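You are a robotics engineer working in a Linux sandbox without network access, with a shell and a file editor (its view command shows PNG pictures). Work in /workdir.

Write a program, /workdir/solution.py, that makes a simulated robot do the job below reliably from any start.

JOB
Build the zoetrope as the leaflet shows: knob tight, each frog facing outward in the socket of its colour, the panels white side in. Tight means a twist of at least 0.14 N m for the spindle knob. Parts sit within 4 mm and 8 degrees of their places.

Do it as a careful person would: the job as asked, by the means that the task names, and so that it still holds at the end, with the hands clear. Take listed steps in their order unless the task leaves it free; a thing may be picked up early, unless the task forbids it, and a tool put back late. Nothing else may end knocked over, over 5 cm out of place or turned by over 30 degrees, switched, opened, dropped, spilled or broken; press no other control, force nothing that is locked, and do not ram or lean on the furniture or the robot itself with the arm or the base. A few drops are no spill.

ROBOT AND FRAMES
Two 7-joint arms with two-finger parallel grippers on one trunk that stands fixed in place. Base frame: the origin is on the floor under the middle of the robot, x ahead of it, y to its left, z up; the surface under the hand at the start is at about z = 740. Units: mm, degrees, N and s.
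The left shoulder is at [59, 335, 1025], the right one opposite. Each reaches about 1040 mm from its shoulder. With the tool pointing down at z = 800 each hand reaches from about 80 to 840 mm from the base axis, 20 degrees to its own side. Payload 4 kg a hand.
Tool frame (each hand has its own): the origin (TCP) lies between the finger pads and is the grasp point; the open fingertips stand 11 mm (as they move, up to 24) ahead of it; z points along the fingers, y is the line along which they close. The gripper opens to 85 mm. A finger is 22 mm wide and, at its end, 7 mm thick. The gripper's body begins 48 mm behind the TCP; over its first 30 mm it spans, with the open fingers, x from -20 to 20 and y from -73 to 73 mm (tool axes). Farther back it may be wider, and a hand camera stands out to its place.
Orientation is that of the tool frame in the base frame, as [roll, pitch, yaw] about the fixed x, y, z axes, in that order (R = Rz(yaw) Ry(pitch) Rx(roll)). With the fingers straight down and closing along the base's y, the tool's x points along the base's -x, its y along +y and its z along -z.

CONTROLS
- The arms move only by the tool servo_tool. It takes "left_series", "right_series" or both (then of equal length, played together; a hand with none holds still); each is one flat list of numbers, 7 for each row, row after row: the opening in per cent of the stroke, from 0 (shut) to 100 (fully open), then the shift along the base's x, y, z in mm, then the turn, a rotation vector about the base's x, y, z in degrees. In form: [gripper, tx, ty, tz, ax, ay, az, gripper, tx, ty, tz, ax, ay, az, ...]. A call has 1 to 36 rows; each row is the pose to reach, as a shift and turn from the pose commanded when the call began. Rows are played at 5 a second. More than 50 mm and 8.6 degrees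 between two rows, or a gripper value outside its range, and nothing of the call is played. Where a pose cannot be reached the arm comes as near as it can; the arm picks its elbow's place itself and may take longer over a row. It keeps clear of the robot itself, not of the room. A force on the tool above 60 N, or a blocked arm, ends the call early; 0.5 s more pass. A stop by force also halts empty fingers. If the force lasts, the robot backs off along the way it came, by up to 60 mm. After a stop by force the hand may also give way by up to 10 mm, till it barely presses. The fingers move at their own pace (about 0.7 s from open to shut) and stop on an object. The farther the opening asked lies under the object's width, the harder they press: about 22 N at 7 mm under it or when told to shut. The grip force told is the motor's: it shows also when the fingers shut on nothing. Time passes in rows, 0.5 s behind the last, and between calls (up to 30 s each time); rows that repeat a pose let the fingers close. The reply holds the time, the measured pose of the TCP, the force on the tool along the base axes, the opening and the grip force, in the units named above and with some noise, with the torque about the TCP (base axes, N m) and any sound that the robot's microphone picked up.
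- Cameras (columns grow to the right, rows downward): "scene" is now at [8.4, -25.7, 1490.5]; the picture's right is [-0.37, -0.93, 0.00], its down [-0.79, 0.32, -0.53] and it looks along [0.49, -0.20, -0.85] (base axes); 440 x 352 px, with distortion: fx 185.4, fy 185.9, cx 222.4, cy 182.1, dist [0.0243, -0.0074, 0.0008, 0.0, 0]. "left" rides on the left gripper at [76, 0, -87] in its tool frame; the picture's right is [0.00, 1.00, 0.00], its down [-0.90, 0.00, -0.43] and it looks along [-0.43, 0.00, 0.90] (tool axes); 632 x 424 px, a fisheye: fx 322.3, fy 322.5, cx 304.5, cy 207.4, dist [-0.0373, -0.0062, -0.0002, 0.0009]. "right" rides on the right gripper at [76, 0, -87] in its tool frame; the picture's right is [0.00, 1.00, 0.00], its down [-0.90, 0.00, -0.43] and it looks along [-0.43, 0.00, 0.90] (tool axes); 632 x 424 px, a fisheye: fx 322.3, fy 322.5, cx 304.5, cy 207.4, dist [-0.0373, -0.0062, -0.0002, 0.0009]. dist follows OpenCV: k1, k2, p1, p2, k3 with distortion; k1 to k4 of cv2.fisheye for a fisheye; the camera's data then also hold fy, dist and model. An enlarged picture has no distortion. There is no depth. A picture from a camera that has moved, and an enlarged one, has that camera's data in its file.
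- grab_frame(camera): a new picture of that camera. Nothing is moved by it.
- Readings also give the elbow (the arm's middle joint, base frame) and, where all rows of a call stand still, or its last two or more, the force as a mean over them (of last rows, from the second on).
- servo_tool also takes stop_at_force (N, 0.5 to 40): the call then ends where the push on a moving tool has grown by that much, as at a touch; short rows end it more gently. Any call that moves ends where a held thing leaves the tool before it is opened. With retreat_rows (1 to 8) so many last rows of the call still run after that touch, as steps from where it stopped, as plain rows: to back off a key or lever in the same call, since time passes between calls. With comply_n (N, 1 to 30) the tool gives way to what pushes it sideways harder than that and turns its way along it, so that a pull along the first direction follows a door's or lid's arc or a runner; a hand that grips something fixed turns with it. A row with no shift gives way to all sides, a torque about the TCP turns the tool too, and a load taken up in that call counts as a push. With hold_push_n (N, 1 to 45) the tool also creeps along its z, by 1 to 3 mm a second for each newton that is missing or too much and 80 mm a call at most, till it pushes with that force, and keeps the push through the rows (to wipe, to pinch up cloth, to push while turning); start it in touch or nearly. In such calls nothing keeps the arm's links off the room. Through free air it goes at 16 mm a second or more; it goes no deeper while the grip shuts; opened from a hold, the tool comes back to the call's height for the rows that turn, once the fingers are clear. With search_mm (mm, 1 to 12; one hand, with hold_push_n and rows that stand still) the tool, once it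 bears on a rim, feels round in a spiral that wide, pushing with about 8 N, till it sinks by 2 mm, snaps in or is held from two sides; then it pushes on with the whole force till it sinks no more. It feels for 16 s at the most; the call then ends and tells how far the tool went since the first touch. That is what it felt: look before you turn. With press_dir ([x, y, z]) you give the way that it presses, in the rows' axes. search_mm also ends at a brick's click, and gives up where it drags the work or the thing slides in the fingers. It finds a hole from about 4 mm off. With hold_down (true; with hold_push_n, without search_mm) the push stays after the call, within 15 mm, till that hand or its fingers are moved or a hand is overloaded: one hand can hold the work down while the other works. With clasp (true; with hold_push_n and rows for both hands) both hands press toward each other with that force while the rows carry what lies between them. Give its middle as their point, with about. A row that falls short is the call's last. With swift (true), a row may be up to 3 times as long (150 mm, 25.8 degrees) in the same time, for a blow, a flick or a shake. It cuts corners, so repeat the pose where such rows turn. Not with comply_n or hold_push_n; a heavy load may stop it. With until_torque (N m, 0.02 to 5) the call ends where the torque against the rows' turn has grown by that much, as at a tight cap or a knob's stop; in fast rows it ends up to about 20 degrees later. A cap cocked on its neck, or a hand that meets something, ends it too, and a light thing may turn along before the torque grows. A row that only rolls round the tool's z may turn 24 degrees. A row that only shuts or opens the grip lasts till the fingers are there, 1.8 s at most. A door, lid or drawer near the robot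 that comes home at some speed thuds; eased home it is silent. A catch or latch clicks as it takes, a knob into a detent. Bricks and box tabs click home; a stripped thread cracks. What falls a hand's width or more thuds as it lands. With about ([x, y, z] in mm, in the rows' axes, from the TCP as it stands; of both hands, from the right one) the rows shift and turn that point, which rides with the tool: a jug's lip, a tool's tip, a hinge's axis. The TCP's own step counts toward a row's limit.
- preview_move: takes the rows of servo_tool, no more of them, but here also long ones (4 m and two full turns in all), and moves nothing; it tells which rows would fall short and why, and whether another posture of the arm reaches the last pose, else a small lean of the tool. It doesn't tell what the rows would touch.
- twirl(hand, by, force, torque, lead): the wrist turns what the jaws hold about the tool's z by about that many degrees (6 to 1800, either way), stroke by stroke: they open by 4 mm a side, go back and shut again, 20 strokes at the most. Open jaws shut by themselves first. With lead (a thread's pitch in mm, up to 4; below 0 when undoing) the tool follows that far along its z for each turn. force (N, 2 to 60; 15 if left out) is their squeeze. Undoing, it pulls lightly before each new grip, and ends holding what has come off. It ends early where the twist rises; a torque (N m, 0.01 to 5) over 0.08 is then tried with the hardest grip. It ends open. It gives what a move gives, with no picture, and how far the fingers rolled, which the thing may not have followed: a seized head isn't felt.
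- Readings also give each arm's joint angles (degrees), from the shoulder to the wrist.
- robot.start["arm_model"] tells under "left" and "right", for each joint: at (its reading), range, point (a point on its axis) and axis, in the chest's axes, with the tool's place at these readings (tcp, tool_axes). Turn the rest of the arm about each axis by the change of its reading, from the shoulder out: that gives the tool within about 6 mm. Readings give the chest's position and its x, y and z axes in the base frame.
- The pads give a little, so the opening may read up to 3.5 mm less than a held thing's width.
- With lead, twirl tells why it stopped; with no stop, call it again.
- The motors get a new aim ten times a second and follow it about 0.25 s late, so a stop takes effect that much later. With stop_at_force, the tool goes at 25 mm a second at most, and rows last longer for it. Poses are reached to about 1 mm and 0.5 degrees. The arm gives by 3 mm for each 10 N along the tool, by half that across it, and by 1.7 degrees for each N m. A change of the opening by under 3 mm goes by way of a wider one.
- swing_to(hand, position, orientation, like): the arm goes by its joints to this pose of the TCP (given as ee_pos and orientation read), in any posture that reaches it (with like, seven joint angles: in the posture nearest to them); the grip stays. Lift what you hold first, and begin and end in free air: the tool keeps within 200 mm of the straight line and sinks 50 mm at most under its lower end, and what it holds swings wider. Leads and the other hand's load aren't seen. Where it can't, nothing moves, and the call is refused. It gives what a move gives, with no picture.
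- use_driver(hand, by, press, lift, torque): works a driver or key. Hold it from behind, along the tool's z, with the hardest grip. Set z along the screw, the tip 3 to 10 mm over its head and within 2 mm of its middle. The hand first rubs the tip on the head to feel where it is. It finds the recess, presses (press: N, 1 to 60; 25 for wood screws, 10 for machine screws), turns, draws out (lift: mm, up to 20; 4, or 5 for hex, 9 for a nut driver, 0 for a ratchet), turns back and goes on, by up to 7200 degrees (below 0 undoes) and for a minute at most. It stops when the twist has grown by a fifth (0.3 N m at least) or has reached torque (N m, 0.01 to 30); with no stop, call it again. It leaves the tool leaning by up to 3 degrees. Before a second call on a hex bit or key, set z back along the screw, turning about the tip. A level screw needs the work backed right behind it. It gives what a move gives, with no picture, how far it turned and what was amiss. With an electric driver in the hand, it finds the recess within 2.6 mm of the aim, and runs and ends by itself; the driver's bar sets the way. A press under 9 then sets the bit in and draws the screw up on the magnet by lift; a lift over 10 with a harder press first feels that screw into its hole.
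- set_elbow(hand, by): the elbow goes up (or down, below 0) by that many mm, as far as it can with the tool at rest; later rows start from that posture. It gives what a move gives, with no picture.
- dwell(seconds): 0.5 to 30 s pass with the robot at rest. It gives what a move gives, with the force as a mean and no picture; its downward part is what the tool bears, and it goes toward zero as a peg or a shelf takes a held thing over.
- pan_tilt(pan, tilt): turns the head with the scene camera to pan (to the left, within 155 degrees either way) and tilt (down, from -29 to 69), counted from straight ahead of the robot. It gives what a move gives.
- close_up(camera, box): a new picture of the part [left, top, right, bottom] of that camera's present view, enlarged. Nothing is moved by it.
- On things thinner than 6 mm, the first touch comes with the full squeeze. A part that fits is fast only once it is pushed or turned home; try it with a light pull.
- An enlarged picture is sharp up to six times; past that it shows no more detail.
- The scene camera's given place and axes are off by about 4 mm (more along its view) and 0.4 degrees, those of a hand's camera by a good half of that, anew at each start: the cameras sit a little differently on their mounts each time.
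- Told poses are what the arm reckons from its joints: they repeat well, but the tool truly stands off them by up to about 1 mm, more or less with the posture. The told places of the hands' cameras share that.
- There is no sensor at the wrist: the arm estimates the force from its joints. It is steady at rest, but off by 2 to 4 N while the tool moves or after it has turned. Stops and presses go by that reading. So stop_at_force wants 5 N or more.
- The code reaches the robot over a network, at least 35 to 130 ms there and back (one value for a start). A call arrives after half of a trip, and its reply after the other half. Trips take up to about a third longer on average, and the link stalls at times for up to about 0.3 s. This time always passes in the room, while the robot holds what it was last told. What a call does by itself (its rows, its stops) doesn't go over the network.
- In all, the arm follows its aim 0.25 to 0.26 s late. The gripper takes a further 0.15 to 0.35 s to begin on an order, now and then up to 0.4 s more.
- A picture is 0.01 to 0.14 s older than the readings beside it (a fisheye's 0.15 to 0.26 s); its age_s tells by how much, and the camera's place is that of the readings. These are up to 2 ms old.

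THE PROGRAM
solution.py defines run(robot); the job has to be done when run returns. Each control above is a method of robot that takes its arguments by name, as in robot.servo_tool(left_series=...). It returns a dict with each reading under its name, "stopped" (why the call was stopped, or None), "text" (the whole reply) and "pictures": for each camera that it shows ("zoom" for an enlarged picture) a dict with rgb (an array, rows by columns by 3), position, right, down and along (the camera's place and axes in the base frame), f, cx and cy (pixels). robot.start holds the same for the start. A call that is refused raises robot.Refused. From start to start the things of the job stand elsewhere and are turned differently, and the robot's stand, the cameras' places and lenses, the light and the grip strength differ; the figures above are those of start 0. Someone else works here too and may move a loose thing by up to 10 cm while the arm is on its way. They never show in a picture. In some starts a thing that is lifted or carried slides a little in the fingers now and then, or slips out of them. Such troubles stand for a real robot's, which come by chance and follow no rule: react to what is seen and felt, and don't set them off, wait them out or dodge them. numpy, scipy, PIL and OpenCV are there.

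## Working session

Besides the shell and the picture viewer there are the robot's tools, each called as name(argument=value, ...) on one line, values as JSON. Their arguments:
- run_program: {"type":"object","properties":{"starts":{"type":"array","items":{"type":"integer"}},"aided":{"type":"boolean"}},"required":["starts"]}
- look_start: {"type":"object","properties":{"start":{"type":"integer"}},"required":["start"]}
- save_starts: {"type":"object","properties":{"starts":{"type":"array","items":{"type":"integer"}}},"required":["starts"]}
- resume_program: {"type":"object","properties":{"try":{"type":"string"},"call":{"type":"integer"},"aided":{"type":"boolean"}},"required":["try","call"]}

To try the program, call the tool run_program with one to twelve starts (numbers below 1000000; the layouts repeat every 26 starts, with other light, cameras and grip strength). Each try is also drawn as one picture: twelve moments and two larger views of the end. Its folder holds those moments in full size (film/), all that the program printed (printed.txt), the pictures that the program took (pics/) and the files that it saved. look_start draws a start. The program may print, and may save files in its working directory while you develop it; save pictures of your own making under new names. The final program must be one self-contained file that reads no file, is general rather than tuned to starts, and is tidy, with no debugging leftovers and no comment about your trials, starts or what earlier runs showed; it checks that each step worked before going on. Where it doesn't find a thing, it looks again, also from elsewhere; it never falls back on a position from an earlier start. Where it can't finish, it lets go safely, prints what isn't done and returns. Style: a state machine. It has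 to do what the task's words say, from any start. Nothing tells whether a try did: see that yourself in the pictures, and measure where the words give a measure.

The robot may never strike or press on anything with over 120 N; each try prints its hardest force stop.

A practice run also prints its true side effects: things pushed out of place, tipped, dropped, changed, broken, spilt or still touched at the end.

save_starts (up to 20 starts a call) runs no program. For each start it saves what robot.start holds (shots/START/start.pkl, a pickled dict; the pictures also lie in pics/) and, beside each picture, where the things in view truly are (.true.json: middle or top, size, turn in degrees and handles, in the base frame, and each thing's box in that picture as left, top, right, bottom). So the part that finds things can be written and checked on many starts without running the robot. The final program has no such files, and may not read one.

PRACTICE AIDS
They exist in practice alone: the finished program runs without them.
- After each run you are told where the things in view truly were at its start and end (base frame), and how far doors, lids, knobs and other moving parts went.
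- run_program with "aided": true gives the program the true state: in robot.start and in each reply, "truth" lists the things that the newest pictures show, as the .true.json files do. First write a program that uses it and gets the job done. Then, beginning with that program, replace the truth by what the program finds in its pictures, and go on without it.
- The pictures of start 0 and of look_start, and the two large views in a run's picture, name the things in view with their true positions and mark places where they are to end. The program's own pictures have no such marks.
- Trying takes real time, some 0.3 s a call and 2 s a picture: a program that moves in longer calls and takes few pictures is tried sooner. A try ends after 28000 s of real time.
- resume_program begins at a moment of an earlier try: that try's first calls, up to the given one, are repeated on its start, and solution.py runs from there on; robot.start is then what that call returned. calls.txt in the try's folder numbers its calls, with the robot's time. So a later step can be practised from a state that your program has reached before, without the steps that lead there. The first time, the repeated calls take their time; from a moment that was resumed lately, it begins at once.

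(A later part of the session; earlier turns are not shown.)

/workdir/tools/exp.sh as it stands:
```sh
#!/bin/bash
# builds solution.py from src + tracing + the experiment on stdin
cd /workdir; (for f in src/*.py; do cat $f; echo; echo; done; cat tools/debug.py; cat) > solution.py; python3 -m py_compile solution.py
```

```bash
cd /workdir && cat src/50_plan.py src/20_robot.py
```

```text
# --------------------------------------------------------------------------
# Planning: which arm, which grasp, which way
# --------------------------------------------------------------------------

CRUISE = 850.0      # The hand and its load cross the table above this height.
TAKE_OFF = 780.0    # A load is lifted straight up to this height at least.
STANDOFF = 50.0     # A grasp is looked at once more from so far back.
PLAY = 9.0          # The fingers open by so much to let go.
STEEP = 133.0       # Near the table the fingers point down by this much at least, counted from straight up.


class Way(Enum):
    """What follows when a part has been taken."""

    DIRECT = auto()     # It goes to its seat.
    HANDED = auto()     # The other hand looks at it and, if need be, takes it over.
    ASIDE = auto()      # It is put down at a better place.


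Plan = namedtuple("Plan", "cost arm grasp way station spin", defaults=(Way.DIRECT, None, 0.0))


def raised(tool, body, height):
    """A tool pose lifted until a body of balls in its frame is above this height."""
    return tool.shifted(UP * max(0.0, height - (tool(body[:, :3])[:, 2] - body[:, 3]).min()))


def laden(opening, part, held):
    """The balls of a gripper and of the part that it holds at this pose in the tool frame."""
    return np.r_[gripper_body(round(opening)), np.c_[held(part.body[:, :3]), part.body[:, 3]]]


def lookouts(part, tool):
    """The two tool poses from which a part in the other hand is looked at before it is taken at this pose."""
    back = backed(tool, 2 * STANDOFF)
    return [back.shifted(back.R[:, 1] * side * max(50.0, part.size)) for side in (-0.7, 0.7)]


def tightness(gap, room):
    """The cost of a pose that leaves this gap to other things and this room to the arm's limits."""
    return np.inf if gap < 1.0 or room < 0 else max(0.0, 8 - gap) + max(0.0, 10 - room) / 3


def cheapest(plans, count=None):
    return sorted((plan for plan in plans if plan[0] < np.inf), key=lambda plan: plan[0])[:count]


def one_per_grasp(plans, count):
    return cheapest({id(plan.grasp): plan for plan in reversed(plans)}.values(), count)


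class Planner:
    def __init__(self, rig, scene):
        self.rig, self.scene = rig, scene

    def route(self, arm, goal, part=None, held=None):
        """Rows that take an arm up, across and down to a pose, clear of everything; None if there is no way.

        A load goes slowly, no higher than it must, and away from the table's edge.
        """
        other, start = self.rig.other(arm), arm.pose
        solids = np.r_[self.scene.solids(part), moved(other.pose, gripper_solids(other.width))]
        body = laden(arm.width, part, held) if part else gripper_body(round(max(arm.width, arm.opening)))
        pace, lowest, slope = (0.75 * PACE, TAKE_OFF, 0.5 * PACE) if part else (PACE, CRUISE, 0.0)
        first, last = raised(start, body, lowest), raised(goal, body, CRUISE)

        def least_height(row, pose):
            return next((height for height in np.arange(min(CRUISE, lowest + slope * row), CRUISE + 190, 20)
                         if clearance(solids, body, raised(pose, body, height), 15) > 14), None)

        def by_way_of(detour):
            across = [first] + arm.leg(first, last, pace / (1 + abs(detour) / 200), arm.joints[6])
            bulge = np.sin(np.pi * np.r_[0, eased(len(across) - 1)]) * detour * min(1.0, len(across) / 19)
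            across = [pose.shifted(EX * by) for pose, by in zip(across, bulge)]
            heights = list(itertools.takewhile(bool, itertools.starmap(least_height, enumerate(across))))
            if len(heights) < len(across):
                return None
            apart = np.maximum(0, abs(np.subtract.outer(range(len(across)), range(len(across)))) - 1)
            rows = [raised(pose, body, height) for pose, height in zip(across, (heights - slope * apart).max(1))]
            if arm.room(*rows, winding=False) < -1 or any(clearance(solids, body, pose, 15) < 12 for pose in rows):
                return None
            up, down = arm.leg(start, rows[0], PACE / 2), arm.leg(rows[-1], goal, PACE / 2)
            return up * int(start.gap(rows[0])[0] > 0) + rows[1:] + down * int(rows[-1].gap(goal)[0] > 0.01)

        def risk(rows):
            places = [(pose @ held)(part.middle) for pose in rows]
            return sum((place[2] - TABLE) * (1 + max(0.0, 170 - self.scene.from_edge(place)) / 20) for place in places)

        ways = filter(None, map(by_way_of, (0, 65, 130, -130) if part else (0, -130, 130)))
        return min(ways, key=risk, default=None) if part else next(ways, None)

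    def viewpoints(self, arm, thing, point, distance):
        """Pairs of tool poses, best first, that show a point of a thing from two sides.

        A panel is looked at from both its sides if it stands, else face on.
        """
        solids, screens, found = self.scene.solids(), self.scene.solids(thing), []
        face = thing.pose.R[:, 0] if isinstance(thing, Panel) else np.zeros(3)
        on_edge = isinstance(thing, Panel) and thing.stands
        for yaw, (pitch, aside), farther in itertools.product(
                arm.pose.yaw + np.arange(0, 360, 30), ((0, 0), (0, 14), (-15, 0), (-30, 10)), (0, 50)):
            axes = fingers_down(yaw, pitch)
            look = axes @ turn(-EY * aside) @ UP
            middle = Pose(axes, point - axes @ LENS - (distance + farther) * look)
            pair = [middle.shifted(side * (level(heading(face)) if on_edge else axes[:, 1])) for side in (-42, 42)]
            room = arm.room(*pair)
            if room > 0:
                gap = min(clearance(solids, gripper_body(STROKE), pose) for pose in pair)
                sight = np.concatenate([np.linspace(point, pose(LENS), 14)[2:] for pose in pair])
                hidden = max(0.0, 22 - distances(screens, sight).min()) - 16 * abs(face @ look) * (not on_edge)
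                cost = arm.pose.gap(middle)[1] / 40 + (aside - 2 * pitch + farther / 2) / 10 + hidden / 2
                found.append((tightness(gap - 16, room) + cost, sorted(pair, key=lambda pose: arm.pose.gap(pose)[0])))
        return [pair for _, pair in cheapest(found, 12)]

    def picks(self, part, grasps, count=12, more_solids=()):
        """The best ways to take a part where it is."""
        others = self.scene.solids(part)
        solids = np.array([*others, *more_solids])
        covered = clearance(others, part.body, part.pose.shifted(UP * 20), 1) < 0
        steep = [(grasp.cost + (180 - tool.tilt) / 15 + 10 * covered + 5 * part.fumbled(grasp), grasp, tool)
                 for grasp in grasps for tool in [part.pose @ grasp.tool] if tool.tilt > STEEP]
        found = []
        for cost, grasp, tool in cheapest(steep):
            if len(found) >= count and cost > found[-1].cost - 4:
                break
            gap = clearance(solids, gripper_body(grasp.opening), tool, 8)
            if gap > 1:
                gap = min([gap, clearance(solids, gripper_body(grasp.width), tool, 8)] + [
                    clearance(solids, gripper_body(grasp.opening), backed(tool, by), 8) for by in (20, STANDOFF)])
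                sight = np.linspace(part.place, backed(tool, STANDOFF)(LENS), 30)[5:]
                cost += max(0.0, 12 - distances(others, sight).min()) / 2
                lifted = raised(tool, laden(grasp.width, part, grasp.tool.inv()), CRUISE + 25)
                stops = tool, backed(tool, STANDOFF), lifted
                found = cheapest(found + [Plan(cost + 2 * arm.parked + tightness(gap, arm.room(*stops)), arm, grasp)
                                          for arm in self.rig.arms.values() if arm not in part.barred], count)
        return found

    def spare_picks(self, part, count=12, more_solids=()):
        return self.picks(part, part.spare_grasps(), count, [*moved(part.pose, part.solids[1:]), *more_solids])

    def seatings(self, part, picks, spin, daring):
        """The ways on from these picks into a seat, if the platter is first spun by this angle.

        daring is how much of the margins of reach and clearance may be used up.
        """
        scene, found = self.scene, []
        axis = Pose(p=scene.foot.pose.p)
        spun = axis @ Pose(turn(UP * spin)) @ axis.inv()
        built = [thing for thing in scene.parts if thing.fitted]
        solids = np.concatenate([scene.solids(part, *built)] + [moved(spun @ it.pose, it.solids) for it in built])
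        for pick, station in itertools.product(picks, scene.stations(part)):
            seat = spun @ self.seat_for(pick.arm, part, station, pick.grasp.tool)
            tool, load = seat @ pick.grasp.tool, laden(pick.grasp.width, part, pick.grasp.tool.inv())
            above = raised(tool, load, CRUISE + (50 if isinstance(part, Panel) else 25))
            room = pick.arm.room(tool, above.shifted(part.sidestep * seat.R[:, 0]))
            if room + daring > 0:
                gap = clearance(solids, gripper_body(pick.grasp.width + PLAY), tool, 8)
                found.append(pick._replace(cost=pick.cost + tightness(gap + daring, room + daring),
                                           station=station, spin=spin))
        return cheapest(found)

    def seat_for(self, arm, part, station, tool):
        """A part's seat; for a round part, turned so that the arm's last joint is far from its limits."""
        seat = self.scene.seat(part, station)
        if station is None:
            wrist = arm.posture(seat @ tool)[0][6]
            seat = seat @ Pose(turn(UP * arm.sign * (wrist - np.clip(wrist, -90, 90))))
        return seat

    def after_spin(self, part, picks, daring):
        """The ways into a seat after the least spin that brings many seats into reach."""
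        def rank(plans):
            spin = plans[0].spin
            return plans[0].cost - 2 * len({plan.station for plan in plans}) + abs(spin) / 60 + (spin > 0)

        spins = [] if self.scene.stations(part) == [None] else np.arange(-180, 180, 22.5)
        options = [self.seatings(part, picks, spin, daring) for spin in spins if spin]
        return [plan._replace(cost=plan.cost + 8) for plan in min(filter(None, options), key=rank, default=[])]

    def ways_in(self, part, picks, daring):
        """The ways into a seat, with a spin only if one is needed."""
        plans = self.seatings(part, picks, 0.0, daring)
        if not picks or (plans and plans[0].cost < picks[0].cost + 14):
            return plans
        return cheapest(plans + self.after_spin(part, picks, daring))

    def plans(self, part, aside):
        """The ways, best first, to take a part and build it in, or only to put it aside."""
        def then(way, cost, picks):
            return [pick._replace(cost=pick.cost + cost, way=way) for pick in picks]

        picks = self.picks(part, part.grasps(), 24)
        if picks and isinstance(part, Panel) and not part.stands:
            return then(Way.HANDED, 30, picks)
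        direct = [] if aside else self.ways_in(part, picks, -0.5)
        if direct or (picks and not isinstance(part, Panel)):
            return direct or then(Way.ASIDE, 30, picks)
        return (then(Way.ASIDE if aside else Way.HANDED, 30, self.spare_picks(part))
                or then(Way.ASIDE, 40, self.picks(part, part.rough_grasps())))

    def hub_turns(self, arm, spin):
        """Tool poses at which an arm can take the platter's hub and spin it, best first."""
        platter, found = self.scene.platter, []
        solids = self.scene.solids(platter, self.scene.knob)
        for yaw in np.arange(0, 360, 11.25):
            tool = platter.pose @ Pose(turn(UP * yaw)) @ Platter.HUB_GRASP.tool
            wrist = arm.posture(tool)[0][6]
            room = min(arm.room(tool, tool.shifted(UP * 100)), (168 - abs(wrist - arm.sign * spin)) / 2)
            gap = clearance(solids, gripper_body(Platter.HUB_GRASP.opening), tool, 8)
            found.append((tightness(gap, room) + abs(wrist - arm.joints[6]) / 90, tool))
        return [tool for _, tool in cheapest(found, 6)]

    def takeovers(self, giver, part, held):
        """The ways to take a part out of the hand that holds it, such that it can then be built in.

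        A panel whose top is not free is taken by its foot, to be handed back.
        """
        fingers, taker = moved(held.inv(), gripper_solids(giver.width + PLAY)), self.rig.other(giver)

        def gap(grasp):
            body, before = gripper_body(grasp.opening), lookouts(part, grasp.tool) + [backed(grasp.tool, STANDOFF)]
            return min(clearance(fingers, body, grasp.tool) + 1, *(clearance(fingers, body, at) - 15 for at in before))

        def free(grasps, way):
            return cheapest([Plan(grasp.cost + tightness(gap(grasp), 10), taker, grasp, way) for grasp in grasps], 40)

        picks = free(part.grasps(), Way.ASIDE if part is self.scene.knob else Way.DIRECT)
        if not picks and isinstance(part, Panel):
            return free(part.from_other_end(part.grasps()), Way.HANDED)
        return one_per_grasp(self.ways_in(part, picks, -0.5) or picks, 10)

    def meetings(self, giver, part, held):
        """Poses of a part, best first, at which the other hand can take it over, each with that hand's grasp."""
        taker, solids = self.rig.other(giver), self.scene.solids(part)
        takeovers, found = self.takeovers(giver, part, held), []
        if not takeovers:
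            return []
        for rise, slant, roll, place in itertools.product((45, 20, 0, 65), (0, 25, -25), range(0, 360, 20),
                                                          block((400, 470, 540), (0, 100, -100), (900, 980))):
            pose = Pose(turn(UP * taker.sign * (90 + slant)) @ turn(EY * (90 - rise)) @ turn(UP * roll), place)
            pose = Panel.upended(pose) if takeovers[0].way is Way.HANDED else pose
            give = pose @ held.inv()
            if give.R[2, 2] < 0.1 and give.R[1, 2] * taker.sign > 0.3:
                room = giver.room(give, backed(give, 2 * STANDOFF))
                over_drum = norm((place - self.scene.foot.pose.p)[:2]) < 190
                risk = 3 * over_drum + place[2] / 60 + max(0.0, 200 - self.scene.from_edge(place)) / 20
                for plan in takeovers if room > 3 else ():
                    take = pose @ plan.grasp.tool
                    both = min(room, taker.room(take, backed(take, 2 * STANDOFF)))
                    found.append((plan.cost + risk + tightness(8, both / 2 - 2) + abs(slant) / 25
                                  + giver.pose.gap(give)[1] / 90, pose, plan.grasp))
        clear = ((pose, grasp) for _, pose, grasp in cheapest(found, 500) if all(
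            clearance(solids, gripper_body(STROKE), backed(pose @ tool, by)) > 25
            for tool in (held.inv(), grasp.tool) for by in (0, 2 * STANDOFF)))
        return list(itertools.islice(clear, 30))

    def blocking(self):
        """The parts that must be moved before the platter can go onto the spindle."""
        scene = self.scene
        if scene.platter.fitted or not scene.platter.pose:
            return []
        if norm((scene.platter.place - scene.foot.pose.p)[:2]) < Platter.RADIUS + 50:
            return [scene.platter]
        return [part for part in scene.small_loose_parts() if part.pose and self.in_the_way(part)]

    def in_the_way(self, part):
        """Whether a loose part would be under the platter, or too near it to be taken, once that is on."""
        drum = moved(self.scene.foot.pose, post(Platter.RADIUS + 4, 0, Foot.COLLAR + Platter.RIM))
        gap = clearance(drum, part.body, part.pose, 60)
        if gap > 50 or gap < 3:
            return gap < 3
        if part.pose.tilt > 20:
            return not self.spare_picks(part, 1, drum)
        return not self.picks(part, part.grasps(), 1, drum)

    def free_spots(self, arm, part, held):
        """Poses, best first, at which a held part can be put down; upright, if the grasp allows it."""
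        if held.tilt > STEEP:
            if isinstance(part, Panel):
                return [part.rack_pose @ station for station in STATIONS[::4]]
            axes = turn(UP * part.pose.yaw)
        else:
            axes = (arm.pose.R if arm.pose.tilt > STEEP else fingers_down(arm.pose.yaw)) @ held.R
        options = (self.spots_for(arm, part, held, Pose(turn(UP * by) @ axes)) for by in (0, 90, -90, 180))
        return next(filter(None, options), [])

    def spots_for(self, arm, part, held, turned):
        """The free spots for a part that is turned like this, if possible near by and in reach of both arms."""
        scene, found = self.scene, []
        solids = scene.solids(part)
        for spot in scene.work_area():
            under = {scene.ground(at, part) for at in spot + arc(0.6 * part.size, 0, 8)[:, 0]}
            if len(under) == 1 and norm(spot - scene.foot.pose.p) > Platter.RADIUS + 30 + min(part.size, 90):
                pose = turned.shifted((spot - turned(part.middle)) * (1, 1, 0) + UP * (max(under) - part.lowest(turned)))
                tool = pose @ held.inv()
                stops = tool, tool.shifted(UP * 130)
                gap = min(clearance(solids, laden(arm.width + 20, part, held), tool.shifted(UP * 30)) - 21,
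                          clearance(solids[solids[:, 11] > max(under)], part.body, pose) - 12)
                other = min(6.0, tightness(8, self.rig.other(arm).room(*stops, winding=False)))
                far = norm(spot - part.place) + 2 * max(0.0, 150 - scene.from_edge(spot))
                found.append((tightness(gap, arm.room(*stops)) + other + far / 60, pose))
        return [pose for _, pose in cheapest(found, 6)]
# --------------------------------------------------------------------------
# The robot: arms, grippers and cameras
# --------------------------------------------------------------------------

SIDES = ("left", "right")
STROKE = 85.0
PACE = 36.0
LENS = np.array([76.0, 0.0, -87.0])


class Setback(Exception):
    """A step did not work; the state machine looks again and repeats it."""


class NoWay(Setback):
    """An arm cannot get to where it is wanted; it has not moved."""


def fingers_down(yaw, pitch=0.0):
    """Tool axes with the camera side at this heading; pitch lowers the camera side."""
    return turn(UP * yaw) @ np.diag([1.0, -1.0, -1.0]) @ turn(-EY * pitch)


def backed(tool, distance):
    """A tool pose drawn back along the fingers."""
    return tool.shifted(-distance * tool.R[:, 2])


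def tip_ahead(width):
    """How far the fingertips stand ahead of the TCP at this opening."""
    return np.sqrt(57.15 ** 2 - (width / 2 - 5) ** 2) - 32.4


def eased(count):
    """Fractions of a move for so many rows, gentle at both ends."""
    t = np.arange(1, count + 1) / count
    return t if count < 4 else t - 0.35 * np.sin(2 * np.pi * t) / (2 * np.pi)


class Camera:
    """One of the three cameras, with the corrections found for its mount and its colour cast."""

    WIDEST = np.array([1.5, 1.0])

    def __init__(self, rig, name):
        self.rig, self.name = rig, name
        self.error, self.cast = Pose(), np.ones(3)
        self.lens = View(rig.robot.start["pictures"][name]) if name in rig.robot.start["pictures"] else self.frame()

    def frame(self):
        self.lens = View(self.rig.robot.grab_frame(camera=self.name)["pictures"][self.name], self.error, self.cast)
        return self.lens

    def balance(self, view, points, colour=(1.0, 1.0, 1.0)):
        """Finds the colour cast from how one of its views shows points of a known colour."""
        pixels = view.project(points)
        seen = view.sample(pixels[view.shows(pixels)])
        seen = seen[(seen.max(1) < 245) & (seen.min(1) > 25)]
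        if len(seen) > 20:
            self.cast = np.clip(self.cast * np.median(seen / seen[:, 1:2], 0) / colour, (0.9, 1, 0.7), (1.35, 1, 1.1))

    def zoom(self, points):
        """A close-up that shows these points, blind where the gripper is."""
        arm, lens = self.rig.arms.get(self.name), self.lens
        if arm:
            lens.told = arm.pose @ arm.mount
        lens.pose = lens.told @ self.error
        ahead = lens.pose.inv()(points)
        flat = np.clip(ahead[:, :2] / np.maximum(ahead[:, 2:], 1.0), -self.WIDEST, self.WIDEST)
        corners = np.sort(lens.project(lens.pose(block(*zip(flat.min(0), flat.max(0)), [1]))), 0)
        box = np.r_[np.clip(corners[1] - 2, 0, lens.size - 20), np.clip(corners[2] + 2, 20, lens.size)]
        box[2:] = np.maximum(box[2:], box[:2] + 20)
        reply = self.rig.robot.close_up(camera=self.name, box=[int(round(b)) for b in box])
        view = View(reply["pictures"]["zoom"], self.error, self.cast)
        return view.without(arm.clouds) if arm else view


class Arm:
    """One arm: its readings, its reach and its moves."""

    def __init__(self, rig, side):
        self.rig, self.side = rig, side
        self.sign = 1.0 if side == "left" else -1.0
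        model = rig.robot.start["arm_model"][side]
        joints = np.array(model["point"])
        self.shoulder = np.r_[joints[0, :2], joints[1, 2]] + rig.reading["chest position"]
        self.upper, self.fore = norm(joints[3] - joints[1]), norm(joints[5] - joints[3])
        self.hand = norm(model["tcp"] - joints[5])
        self.park = Pose(fingers_down(45 * self.sign), (270, 550 * self.sign, 1110))
        self.opening = min(STROKE, self.width)
        self.camera = Camera(rig, side)
        self.mount = self.pose.inv() @ self.camera.lens.told

    def _read(self, name):
        return np.array(self.rig.reading[f"{self.side}_{name}"], float)

    @property
    def pose(self):
        axes = Rotation.from_euler("xyz", self._read("orientation"), degrees=True).as_matrix()
        return Pose(axes, self._read("ee_pos"))

    @property
    def width(self):
        return float(self._read("grip_width"))

    @property
    def joints(self):
        return self._read("joint angles")

    @property
    def clouds(self):
        """The convex pieces of the gripper, without its camera."""
        return [self.pose(block(*(np.linspace(*span, 5) for span in box[:3]))) for box in jaw_boxes(self.width)]

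    def steady_torque(self, count):
        """The torque about the vertical, as the mean of so many readings."""
        return np.mean([self.rig.call("dwell", seconds=0.5)[f"{self.side}_torque"][2] for _ in range(count)])

    # Kinematics, with the elbow straight up and the links' small sideways offsets left out.

    def posture(self, pose):
        """The joint angles for a pose, and how much farther the arm could stretch."""
        wrist = pose.p - self.hand * pose.R[:, 2] - self.shoulder
        upper, fore = self.upper, self.fore
        bend = np.arccos(np.clip((wrist @ wrist - upper ** 2 - fore ** 2) / (2 * upper * fore), -1, 1))
        lean = angle_between(UP, wrist) - heading([upper + fore * np.cos(bend), fore * np.sin(bend)])
        hand = (turn(UP * heading(wrist)) @ turn(EY * (lean + np.degrees(bend)))).T @ pose.R
        joints = [-self.sign * heading(wrist), lean, 0.0, np.degrees(bend), self.sign * heading(hand[:, 2]),
                  angle_between(UP, hand[:, 2]), -self.sign * heading(hand[2])]
        return np.array(joints), upper + fore - norm(wrist)

    def room(self, *poses, winding=True):
        """How far, in about degrees, the arm stays from its limits at these poses; below 0 they are out of reach."""
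        rooms = []
        for pose in poses:
            q, stretch = self.posture(pose)
            rooms += [120 - abs(q[1]), 142 - q[3], (150 - abs(q[4])) / 2, 113 - q[5], q[5] - 12, (stretch - 4) / 2]
            if winding:
                rooms.append((168 - abs(q[6])) / 2)
        return min(rooms)

    def leg(self, start, end, pace=PACE, wrist=None):
        """The rows of a straight move. Given the last joint's angle, it turns the way that keeps it in range."""
        lean = angle_between(start.R[:, 2], end.R[:, 2]) * unit(np.cross(start.R[:, 2], end.R[:, 2]))
        roll = turn_vector((turn(lean) @ start.R).T @ end.R)[2]

        def at(t):
            return Pose(turn(lean * t) @ start.R @ turn(UP * roll * t), start.p + t * (end.p - start.p))

        if wrist is not None:
            for t in np.linspace(0, 1, 9):
                wrist += wrap(self.posture(at(t))[0][6] - wrist)
            if abs(wrist) > 180:
                roll -= 360 * np.sign(wrist) * self.sign
        count = int(np.ceil(max(norm(end.p - start.p) / pace, np.hypot(norm(lean), roll) / 6.2, 1)))
        return [at(t) for t in eased(count)]

    # Moves.

    def _series(self, rows, origin):
        series, last = [], np.zeros(3)
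        for pose in rows:
            short = turn_vector(pose.R @ origin.R.T)
            last = min(short, short - 360 * unit(short), key=lambda vector: norm(vector - last))
            series += [100 * self.opening / STROKE, *(pose.p - origin.p), *last]
        return {f"{self.side}_series": [float(value) for value in series]}

    def way_home(self):
        """Rows that lead up, over everything on the table, to the parking place."""
        x, y, z = self.pose.p
        high = Pose(self.pose.R, (min(x, 430.0), y, max(z, 1080.0)))
        return self.leg(self.pose, high) + self.leg(high, self.park, wrist=self.joints[6])

    def can_follow(self, rows, onward):
        """Asks the robot whether it can go through these rows from where it is, and on through some more poses."""
        some = [rows[int(k)] for k in np.linspace(0, len(rows) - 1, min(len(rows), 24))] + onward
        try:
            reply = self.rig.robot.preview_move(**self._series(some, self.pose))
        except self.rig.robot.Refused:
            return False
        return "fall short" not in reply["text"]

    def play(self, rows, origin=None, **options):
        """One servo call through these rows; origin is the pose taken as commanded now."""
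        return self.rig.call("servo_tool", **self._series(rows, origin or self.pose), **options)

    def follow(self, rows, again=True):
        """Goes through free air and comes to rest at the last row."""
        origin, waiting = self.pose, rows + rows[-1:]
        while waiting:
            batch = list(itertools.takewhile(lambda pose: origin.gap(pose)[1] < 165, waiting[:36]))
            stopped = self.play(batch, origin)["stopped"]
            if stopped:
                raise Setback(f"the {self.side} arm {stopped}")
            origin, waiting = batch[-1], waiting[len(batch):]
        distance, angle = self.pose.gap(origin)
        if distance > 2.5 or angle > 1.5:
            if not again or norm(self._read("contact_force")) > 10:
                raise Setback(f"the {self.side} arm fell short by {distance:.0f} mm and {angle:.0f} degrees")
            self.follow(self.leg(self.pose, origin), again=False)

    def move(self, target, pace=PACE):
        self.follow(self.leg(self.pose, target, pace))

    def feel(self, target, force, step=2.0):
        """Goes straight toward a pose until it touches something; tells whether it did."""
        return bool(self.play(self.leg(self.pose, target, step)[:36], stop_at_force=force)["stopped"])

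    def grip(self, opening):
        self.opening = min(opening, STROKE)
        self.play([self.pose] * 4)

    def swing(self, target):
        """Goes by the joints to a pose, and into the posture that the kinematics above describe."""
        self.rig.call("swing_to", hand=self.side, position=target.p.tolist(), like=self.posture(target)[0].tolist(),
                      orientation=Rotation.from_matrix(target.R).as_euler("xyz", degrees=True).tolist())

    @property
    def drift(self):
        """How far the shoulder or the wrist has slipped toward its mirrored posture."""
        return 180.0 if self.joints[5] < 0 else abs(self.joints[0] - self.posture(self.pose)[0][0])

    @property
    def parked(self):
        return self.pose.gap(self.park)[0] < 10


class Rig:
    """The robot with its latest readings."""

    def __init__(self, robot):
        self.robot = robot
        self.reading = dict(robot.start)
        self.arms = {}
        for side in SIDES:
            self.arms[side] = Arm(self, side)
        self.head = Camera(self, "scene")

    def call(self, control, **arguments):
        reply = getattr(self.robot, control)(**arguments)
        self.reading.update(reply)
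        return reply

    def other(self, arm):
        return self.arms["left" if arm.side == "right" else "right"]
```

```bash
cd /workdir && cat src/45_scene.py tools/debug.py; cat tools/st.sh tools/tq.sh
```

```text
# --------------------------------------------------------------------------
# What is known of the table
# --------------------------------------------------------------------------

class Scene:
    """All things on the table, with the poses at which they were last seen."""

    def __init__(self):
        self.foot, self.rack, self.leaflet, self.board = Foot(), Rack(), Leaflet(), Board()
        self.platter, self.knob = Platter(), Knob()
        self.frogs = [Frog(station) for station in range(8)]
        self.panels = [Panel(number) for number in range(8)]
        self.stages = [[self.platter], [self.knob], self.frogs, self.panels]
        self.parts = sum(self.stages, [])
        self.things = [self.foot, self.rack, self.leaflet, self.board] + self.parts

    def solids(self, *left_out):
        return np.concatenate([solid((100, 1500), (-1500, 1500), (TABLE - 100, TABLE))] + [
            moved(thing.pose, thing.solids) for thing in self.things if thing.pose and thing not in left_out])

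    def ground(self, point, *left_out):
        """The height of the table, the board or the platter under a point."""
        heights = [TABLE]
        for thing, top in ((self.rack, BOARD), (self.board, BOARD), (self.platter, Platter.FLOOR)):
            if thing.pose and thing not in left_out:
                inside = distances(thing.solids[:1], thing.pose.inv()([point]) * (1, 1, 0) + UP)[0, 0] < 0
                heights += [thing.pose.p[2] + top] * int(inside)
        return max(heights)

    def from_edge(self, point):
        """How far a point is inside the table's edges; the rack stands in its near left corner."""
        x, y, _ = point - self.rack.pose.p
        return min(x + 205, 490 - x, y + 995, 205 - y)

    def on_table(self, point):
        return self.from_edge(point) > -20

    def work_area(self):
        """Spots on the table from the rack to the platter's board."""
        spots = self.rack.pose(block(range(-120, 160, 20), range(-900, -60, 20), [0]))
        return spots[spots[:, 1] > self.board.pose.p[1] - 60]

    def small_loose_parts(self):
        return [part for part in self.frogs + [self.knob] if not part.fitted]

    # Seats.

    def stations(self, part):
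        """The places on the platter at which a part may go."""
        if isinstance(part, Panel):
            return sorted(set(range(8)) - {panel.station for panel in self.panels if panel.fitted})
        return [part.station]

    def seat(self, part, station):
        """The pose of a part when it is home. The round parts keep their turn."""
        if part is self.platter:
            return Pose.upright(self.foot.pose(UP * Foot.COLLAR), part.pose.yaw)
        if part is self.knob:
            return Pose.upright(self.platter.pose(UP * (Platter.HUB + 1)), part.pose.yaw)
        return self.platter.pose @ (Platter.SLOTS if isinstance(part, Panel) else Platter.SOCKETS)[station]

    def is_home(self, part, station):
        seat = self.seat(part, station)
        off = part.place - seat(part.middle)
        return norm(off * (1, 1, 0.85 if off[2] > 0 else 0.3)) < 3.3 and part.pose.gap(seat)[1] < 7

    def near_platter(self, part):
        return self.platter.fitted and norm((part.place - self.platter.place)[:2]) < Platter.RADIUS + 10

    def on_spindle(self, part):
        return norm((part.pose.p - self.foot.pose.p)[:2]) < 4 and part.stands

    def place_platter(self, pose):
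        """Takes note of the platter's pose on the spindle, and so of the foot's and of all that is built in."""
        self.platter.pose = pose
        self.foot.pose = Pose(p=pose.p - UP * Foot.COLLAR)
        for part in self.parts[1:]:
            if part.fitted:
                part.pose = self.seat(part, part.station)

    # Seeing.

    @staticmethod
    def spot_fixture(view, thing, xs, ys, yaws):
        pose, merit = find_fixture(view, thing, xs, ys, yaws)
        if merit < 0.25:
            raise Setback(f"the {thing.name} was not found")
        thing.pose = pose

    def fill_rack(self):
        for panel, slot in zip(self.panels, Rack.SLOTS):
            panel.pose = panel.rack_pose = self.rack.pose @ slot

    def spot_board(self, view):
        """The platter's board is of the same wood as the rack's."""
        wood = wood_like(view, self.rack.pose(block(range(-140, 141, 10), (-140, -205), [BOARD])),
                         [self.foot.pose(arc(130, 0, 60)[:, 0])])
        view = copy.copy(view)
        view.blind = 1 - cv2.dilate(cv2.morphologyEx(wood.astype(np.uint8), cv2.MORPH_OPEN, disc(15)), disc(15))
        x, y, _ = self.platter.pose.p
        self.board.pose, _ = find_fixture(view, self.board, (x - 160, x + 160), (y - 150, y + 150), range(-10, 11, 2))

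    def lookalikes(self, part):
        """The convex bodies, in the base frame, that have the colour of a frog or of the knob."""
        known = [(self.platter, socket(Platter.SOCKET))
                 for socket, colour in zip(Platter.SOCKETS, COLOURS) if colour in part.tints]
        if "brass" in part.tints:
            known += [(self.foot, Foot.COLLAR_CLOUD)] * (not self.platter.fitted)
            for other in (self.knob, self.frogs[COLOURS.index("yellow")]):
                if other is not part and other.merit > other.sure:
                    known += [(other, cloud) for cloud in other.clouds]
        return [thing.pose(cloud) for thing, cloud in known if thing.pose]

    def sightings(self, views, frog, point):
        return [Sighting(view, frog, point, self.lookalikes(frog)) for view in views]

    def unobstructed(self, views, part, pose):
        """The views, blind where a panel or a part that is built in stands before a part at this pose."""
        others = [other for other in self.parts[1:]
                  if other is not part and other.pose and (other.fitted or isinstance(other, Panel))]
        spots, clear = pose(part.body[::1 + len(part.body) // 20, :3]), []
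        for view in views:
            sight = np.concatenate([spots + far * unit(view.pose.p - spots) for far in range(12, 200, 4)])
            clear.append(view.without([other.pose(cloud) for other in others for cloud in other.clouds
                                       if distances(moved(other.pose, other.solids[:2]), sight).min() < 3]))
        return clear

    def patches(self, view, part):
        """Places in a view that have the colour of a frog or the knob and are nothing else that is known."""
        blind = view.without(self.lookalikes(part) + [self.leaflet.pose(Leaflet.CLOUD)]).blind
        return [blob.place for blob in blobs(view, coloured(view, *part.tints) * (1 - blind), TABLE + 28, 60, 4.0)
                if blob.area < 2500 and self.on_table(blob.place)]

    def stray_panel(self, views, panel):
        """Looks in two views for a panel that rests on something and is none of the other panels."""
        solids, others = self.solids(panel), [other for other in self.panels if other.pose and other is not panel]
        unexplained = [view.without([other.pose(other.clouds[0]) for other in others]) for view in views]

        def likeness(pose, error):
            rests = -5 - error < clearance(solids, panel.body, pose) < 6 + error
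            return panel_likeness(unexplained, pose) if rests and self.on_table(pose(panel.middle)) else 0.0

        rough = [right_way_up(views, pose) for pose in panel_poses(views) if pose(panel.middle)[2] > TABLE - 20]
        rough = sorted((Fit(pose, likeness(pose, 16)) for pose in rough), key=lambda fit: -fit.merit)
        starts = distinct(filter(None, [panel.pose] + [pose for pose, merit in rough if merit > 0.5]), 12, 4, 6)
        fits = [find_panel(self.unobstructed(views, panel, pose), panel, pose) for pose in starts]
        return best_fit(self.weighed(panel, Fit(pose, merit * likeness(pose, 4) ** 2)) for pose, merit in fits)

    def spot(self, view, part, within=np.inf):
        """Looks in one view for the platter, or for a frog or the knob within so much of where it was seen."""
        if part is self.platter:
            rough = find_platter(view, TABLE + BOARD)
            return rough if rough.merit > 0.35 else NOTHING
        if isinstance(part, Panel):
            return NOTHING
        places = [place for place in self.patches(view, part) if not part.pose or norm(place - part.place) < within]
        return best_fit(self.weighed(part, find_knob([view], part, place, self.ground(place)) if part is self.knob
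                                     else find_frog(self.sightings([view], part, place), self.ground(place)))
                        for place in places[:4])

    @staticmethod
    def weighed(part, fit):
        """A fit with less merit for each time that the part was looked for there in vain."""
        misses = sum(norm((fit.pose(part.middle) - place)[:2]) < 35 for place in part.misses if fit.pose)
        return fit._replace(merit=fit.merit - 0.1 * misses)

    def foot_has_moved(self, view):
        """Whether a view shows the foot at another place; takes note of it."""
        x, y, _ = self.foot.pose.p
        pose, merit = find_fixture(view, self.foot, (x - 120, x + 120), (y - 120, y + 120), [0])
        collar = view.project(pose(arc(15, Foot.COLLAR, 20)[:, 0]))
        brass = np.mean(view.sample(collar, coloured(view, *Knob.tints)) * view.shows(collar))
        has_moved = merit > 0.35 and brass > 0.6 and pose.gap(self.foot.pose)[0] > 8
        if has_moved:
            self.foot.pose = pose
        return has_moved

    def refresh(self, view, *left_out):
        """Takes note of the foot, the loose frogs and the knob, if a view shows them clearly."""
        if not self.platter.fitted:
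            self.foot_has_moved(view)
        for part in self.small_loose_parts():
            known = part.pose and part.merit > part.sure
            pose, merit = NOTHING if part in left_out else self.spot(view, part, 140 if known else np.inf)
            if merit > part.sure and view.shows(view.project(pose(part.body[:, :3]))).all():
                if not known or merit > part.merit - 0.08 or norm(pose(part.middle) - part.place) > 30:
                    part.pose, part.merit = pose, merit

    def remeasure(self, views, part, pose, axes, how):
        """Measures a part that is near a pose; how tells in what ways it may be off, along and about these axes.

        If it does not fit well that way, it is taken to be askew, provided that this fits clearly better.
        """
        views, place = self.unobstructed(views, part, pose), pose(part.middle)
        if isinstance(part, Frog):
            refine = functools.partial(refine_frog, self.sightings(views, part, place), reaches=(5, 3, 2), strictness=0.35)
        elif isinstance(part, Panel):
            refine = functools.partial(refine_panel, views, part, reaches=(3, 1.5, 0.8))
        elif part is self.knob:
            refine = functools.partial(fit_pose, knob_views(views, place), part.edges, reaches=(4, 3, 2, 1, 0.8))
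        else:
            refine = functools.partial(fit_pose, views, part.edges, reaches=(3, 1.5, 0.8))
        frame = Pose(axes, pose(part.handle))
        fit = refit(refine, pose, frame, how)
        askew = refit(refine, pose, frame, ASKEW) if fit.merit < part.sure + 0.1 else NOTHING
        return askew if askew.merit > max(fit.merit + 0.15, part.sure) else fit

    def measure(self, views, part):
        """The pose of a loose part from two views of the place where it was spotted."""
        clear = self.unobstructed(views, part, part.pose)
        if isinstance(part, Frog):
            fit = find_frog(self.sightings(clear, part, part.pose(part.middle * 0.8)))
        elif part is self.knob:
            fit = find_knob(clear, part, part.place)
        elif part is self.platter:
            fit = best_fit(find_platter(views[0], TABLE + height) for height in range(0, 80, 11))
            if fit.pose:
                leaning = lean_platter(views, fit.pose)
                fit = best_fit(self.remeasure(views, part, start, np.eye(3), LOOSE)
                               for start in (Pose.upright(leaning.p, leaning.yaw), leaning))
        else:
            start = white_side_first(views, part.pose)
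            fit = self.remeasure(views, part, start, np.eye(3), OFFERED) if part.stands else NOTHING
            if fit.merit < 0.7:
                fit = best_fit([fit, self.stray_panel(views, part)])
        return self.grounded(views, part, *fit) if fit.pose else fit

    def grounded(self, views, part, pose, merit):
        """Shifts a pose that is about on the ground along the line of sight onto it, and doubts one in mid-air."""
        sight = pose(part.middle) - np.mean([view.pose.p for view in views], 0)
        drop = self.ground(pose(part.middle), part) - part.lowest(pose)
        if -4.5 < drop < 6:
            return Fit(pose.shifted(sight * drop / sight[2]), merit)
        return Fit(pose, merit * (1.0 if clearance(self.solids(part), part.body, pose) < 12 else 0.75))

    def check_seat(self, views, part, station):
        """Looks whether a part is home at a station, and takes note of it."""
        seat = self.seat(part, station)
        start = white_side_first(views, seat) if isinstance(part, Panel) else seat
        pose, merit = self.remeasure(views, part, start, fingers_down(seat.yaw), SEATED)
        part.station, part.fitted = station, False
        if merit > 0.75 * part.sure:
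            part.pose = pose
            part.fitted = self.is_home(part, station)
        return part.fitted

    def measure_platter(self, views, screens):
        """Finds how the platter now stands on the spindle; screens are convex bodies in front of it."""
        platter = self.platter
        built = [part.pose(cloud) for part in self.parts[1:] if part.fitted for cloud in part.clouds]
        clear = [view.without(screens + built) for view in views]
        (x, y, z), yaw = platter.pose.p, platter.pose.yaw
        refine = functools.partial(fit_pose, clear, platter.edges, reaches=(3, 1.5, 0.8))
        fit = refit(refine, Pose.upright((x, y, z), yaw), Pose(p=(x, y, z)), ON_SPINDLE)
        if fit.merit < 0.75:
            near = np.arange(-9, 10, 3.0)
            starts = [hunt(clear[0], platter.lines[::2], x + near, y + near, yaw + np.arange(-22, 23, 1.5), z),
                      find_platter(views[0], z, platter.pose.p).pose]
            fit = best_fit([fit] + [refit(refine, start, start, ON_SPINDLE) for start in starts if start])
        if fit.merit < 0.8 * platter.sure:
            raise Setback("the platter was not seen on the spindle")
        self.place_platter(max((fit.pose @ station for station in STATIONS), key=lambda pose: (
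            np.mean([socket_merit(view, pose) for view in views]) + 0.08 * (abs(wrap(pose.yaw - yaw)) < 22.5))))

# ---- development-only tracing, left out of the final build
import time as _time, pickle as _pickle, os as _os, traceback as _tb, builtins as _bi
np.set_printoptions(precision=1,suppress=True,linewidth=200)
_LOG=None;MISREADINGS=()
def _log(*a):
    if _LOG: _bi.print(*a,file=_LOG,flush=True)
    else: _bi.print(*a)
def print(*a): _log('!!',*a)
def _pp(p): return 'None' if p is None else '[%.1f %.1f %.1f] y%.1f t%.1f'%(*p.p,p.yaw,p.tilt)
class _Trace:
    def __init__(s,robot):
        s._r=robot;s.start=dict(robot.start);s.Refused=robot.Refused;s.n=0;s.t0=_time.time();s.rec=[];s.t=0
        if 'arm_model' not in s.start: s.start['arm_model']=_ARM
        s.start.setdefault('pictures',{});s.start.pop('truth',None)
        s.rec.append(('start',{},s.strip(s.start)))
    def strip(s,r): return {**r,'pictures':{c:{k:v for k,v in p.items() if k!='rgb'} for c,p in r.get('pictures',{}).items()}}
    def __getattr__(s,name):
        f=getattr(s._r,name)
        def g(**k):
            s.n+=1
            try: r=f(**k)
            except s.Refused as e:
                s.rec.append((name,k,str(e)));_log(f"  #{s.n} {name} REFUSED {e}");raise
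            x=s.strip(r)
            if name not in('close_up','grab_frame'): x.pop('truth',None)
            s.rec.append((name,k,x));r.pop('truth',None);s.t=r.get('time',s.t)
            if name in('close_up','grab_frame'): _log(f"  #{s.n} pic {k.get('camera')}");return r
            if name=='dwell': return r
            if name=='preview_move':
                if 'short' in r['text']: _log(f"  #{s.n} preview {r['text'][:200]}")
                return r
            h=k.get('hand') or ('left' if 'left_series' in k else 'right')
            ex={a:(b[:90] if isinstance(b,str) else b) for a,b in r.items() if not a.startswith(('left_','right_','chest','head','stopped in')) and 'joints allow' not in a and a not in('text','truth','pictures','time') and b is not None}
            op={a:b for a,b in k.items() if not a.endswith('series') and a not in('hand','position','like','orientation','press_dir')}
            _log(f"  #{s.n} t{r['time']} {name[:5]} {h[0]} {r[h+'_ee_pos']} {r[h+'_orientation']} F{r[h+'_contact_force']} T{r[h+'_torque'][2]} w{r[h+'_grip_width']} q{[int(v) for v in r[h+'_joint angles']]} {op or ''} {ex or ''}".replace(', ',','))
            return r
        return g
def _spy(name):
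    f=globals()[name]
    def g(*a,**k):
        r=f(*a,**k)
        if name=='refit':
            pose,fr=a[1:3];axes=fr.R;_log('    refit m%.2f d%s r%s'%(r.merit,((r.pose@pose.inv())(fr.p)-fr.p)@axes,turn_vector(r.pose.R@pose.R.T)@axes),'tip',(r.pose.p-pose.p)@axes)
        else: _log('    %s m%.2f %s'%(name,r.merit,_pp(r.pose)))
        return r
    globals()[name]=g
for _n in('refit','mount_error'): _spy(_n)
def _P(p): return None if p is None else (p.R.tolist(),p.p.tolist())
def _U(p): return None if p is None else Pose(*p)
def _snap(b):
    plain=lambda o:{k:(v.item() if isinstance(v,np.generic) else v) for k,v in vars(o).items() if isinstance(v,(int,float,bool,np.generic,type(None))) and k not in('pose','part','held')}
    return dict(things={t.name:(_P(t.pose),plain(t)) for t in b.scene.things},me=plain(b),part=b.part and b.part.name,arm=b.arm.side,held=_P(b.held),
      plans=[(float(p.cost),p.arm.side,(_P(p.grasp.tool),)+tuple(float(v) for v in p.grasp[1:]),p.station,float(p.spin),p.way.name) for p in b.plans[:12]],
      cams={c.name:_P(c.error) for c in [b.rig.head]+[a.camera for a in b.arms]},open={a.side:float(a.opening) for a in b.arms},
      casts={c.name:c.cast.tolist() for c in [b.rig.head]+[a.camera for a in b.arms]},racked={p.name:_P(p.rack_pose) for p in b.scene.panels})
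def _restore(b,s):
    for t in b.scene.things:
        p,d=s['things'][t.name];t.pose=_U(p);vars(t).update(d)
        if t.name==s['part']: b.part=t
    vars(b).update(s['me']);b.arm=b.rig.arms[s['arm']];b.held=_U(s['held'])
    b.plans=[Plan(c,b.rig.arms[a],Grasp(_U(g[0]),*(g[1:]+(4.5,)*(len(g)==4)+(0.,))[:5]),Way[d] if isinstance(d,str) else Way.DIRECT,st,sp) for c,a,g,st,sp,d in s['plans']]
    for c in [b.rig.head]+[a.camera for a in b.arms]: c.error=_U(s['cams'][c.name])
    for a in b.arms: a.opening=s['open'][a.side]
    for c in [b.rig.head]+[a.camera for a in b.arms]: c.cast=np.array(s.get('casts',{}).get(c.name,(1.11,1,.87)))
    for p,sl in zip(b.scene.panels,Rack.SLOTS): p.rack_pose=b.scene.rack.pose and b.scene.rack.pose@sl
class _Builder(Builder):
    snaps=[];events=[];stop=None
    def step(b,state):
        tr=b.rig.robot;b.snaps.append((state.name,tr.n,_snap(b)))
        _log(f"== {len(b.snaps)-1} {state.name} {b.part.name if b.part else ''} {b.arm.side} t{tr.t} w{_time.time()-tr.t0:.0f}",_pp(b.part.pose)+' m%.2f'%b.part.merit if b.part else '',
             'c%.1f st%s spin%s'%(b.plans[0].cost,b.plans[0].station,b.plans[0].spin) if b.plans and state.name in('PICK','SPIN','INSERT') else '')
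        if b.stop and b.stop(state): return State.DONE
        try: n=super().step(state)
        except Exception: _log(_tb.format_exc());b.events.append('CRASH '+state.name);return State.DONE
        if n is State.RECOVER: b.events.append(state.name[:4].lower()+':'+(b.part.name.replace(' frog','').replace('anel ','') if b.part else ''))
        if tr.t>_TMAX: b.events.append('TIMEOUT');return State.DONE
        return n
    def look_at_platter(b,arm):
        o=b.scene.platter.pose;super().look_at_platter(arm);n=b.scene.platter.pose;_log('    platter',_pp(n),'d',n.p-o.p,'%.1f'%wrap(n.yaw-o.yaw))
    def measure_foot(b,arm):
        super().measure_foot(arm);_log('    foot',_pp(b.scene.foot.pose))
    def twist(b,arm):
        r=super().twist(arm);_log('    twist %.2f grip %s'%(r,max(x[2].get(arm.side+'_finger_force',0) for x in b.rig.robot.rec[-30:] if isinstance(x[2],dict))));return r
_TMAX=2400;_RESUME=None;_STOP=None
def run(robot):
    global _LOG
    _LOG=open('trace.txt','w');tr=_Trace(robot);b=_Builder(tr)
    if _STOP: b.stop=lambda st:_STOP(b,st)
    try:
        if _RESUME:
            _restore(b,_RESUME[2]);st=State[_RESUME[0]]
            while st is not State.DONE: st=b.step(st)
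        else: b.run()
    finally: _pickle.dump(dict(rec=tr.rec,snaps=b.snaps,events=b.events),open('rec.pkl','wb'))
    _bi.print(sum(p.fitted for p in b.scene.parts),'fitted',' '.join(b.events)[:300])
_ARM={'left': {'at': [-7.93, 28.61, -38.62, 84.0, 18.15, 73.77, 147.64], 'range': [[-175.0, 175.0], [-126.0, 126.0], [-175.0, 175.0], [2.0, 145.0], [-175.0, 175.0], [-117.0, 117.0], [-175.0, 175.0]], 'point': [[60.0, 330.0, -128.4], [59.3, 335.3, 0.0], [158.2, 355.5, 184.7], [255.2, 364.0, 371.3], [421.4, 251.5, 314.8], [507.2, 196.9, 285.1], [507.0, 196.9, 117.6]], 'axis': [[0.0, 0.0, -1.0], [-0.138, 0.9904, 0.0], [0.4743, 0.0661, 0.8779], [0.4349, 0.8494, -0.2989], [0.8108, -0.5138, -0.2804], [0.5353, 0.8447, 0.0001], [-0.0007, 0.0006, -1.0]], 'slides': [False, False, False, False, False, False, False], 'tcp': [506.9, 197.0, -24.4], 'tool_axes': [[-1.0, 0.0, 0.0007], [0.0, 1.0, 0.0006], [-0.0007, 0.0006, -1.0]]}, 'right': {'at': [-25.84, 32.58, -65.46, 83.33, 29.63, 82.77, 140.15], 'range': [[-175.0, 175.0], [-126.0, 126.0], [-175.0, 175.0], [2.0, 145.0], [-175.0, 175.0], [-117.0, 117.0], [-175.0, 175.0]], 'point': [[60.0, -330.0, -128.4], [57.7, -334.8, 0.0], [156.9, -390.0, 177.3], [255.6, -434.8, 357.7], [411.3, -298.1, 334.9], [492.1, -230.7, 321.7], [492.2, -230.5, 154.2]], 'axis': [[0.0, 0.0, 1.0], [0.4358, 0.9, 0.0], [-0.4847, 0.2347, -0.8426], [-0.5088, 0.7079, 0.4899], [-0.7629, -0.6344, 0.1243], [-0.6395, 0.7688, -0.0009], [-0.0018, -0.0004, 1.0]], 'slides': [False, False, False, False, False, False, False], 'tcp': [492.5, -230.5, 12.2], 'tool_axes': [[-1.0, 0.0017, -0.0018], [0.0017, 1.0, 0.0004], [0.0018, 0.0004, -1.0]]}}
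#!/bin/bash
# st.sh RUN START [FROM TO]: states, setbacks and fits only
W=${W:-125} /workdir/tools/tr.sh $1 $2 ${3:-0} ${4:-9999} | grep -v '^  #' | grep -v 'CHOOSE\|RECOVER\| PLAN ' | sed -E 's/ w[0-9]+ / /; s/ frog//; s/ +/ /g'
#!/bin/bash
# tq.sh RUN START FROM TO : compact trace
W=${W:-175} /workdir/tools/tr.sh $1 $2 $3 ${4:-$3} | sed -E "s/\{'stop_at_force': ([0-9]+)\}/f\1/; s/\{'stopped': 'stopped in/STOP/; s/ servo / /; s/ frog//; s/ q\[[^]]*\]//; s/ T-?[0-9.]+//; s/ +/ /g" | grep -v ' pic '
```

```bash
cd /workdir && echo "_TMAX=3200" | tools/exp.sh && ls runs | tail -24 | tr '\n' ' ' && df -h /workdir | tail -1
```

```text
021_start4 021_start5 022_start1 022_start10 022_start12 022_start16 022_start18 022_start20 022_start23 022_start24 022_start4 022_start5 023_start54 023_start58 023_start59 023_start61 023_start63 023_start65 023_start66 023_start69 023_start71 023_start73 023_start74 023_start77 /dev/vda        252G  6.2G   75G   8% /
```

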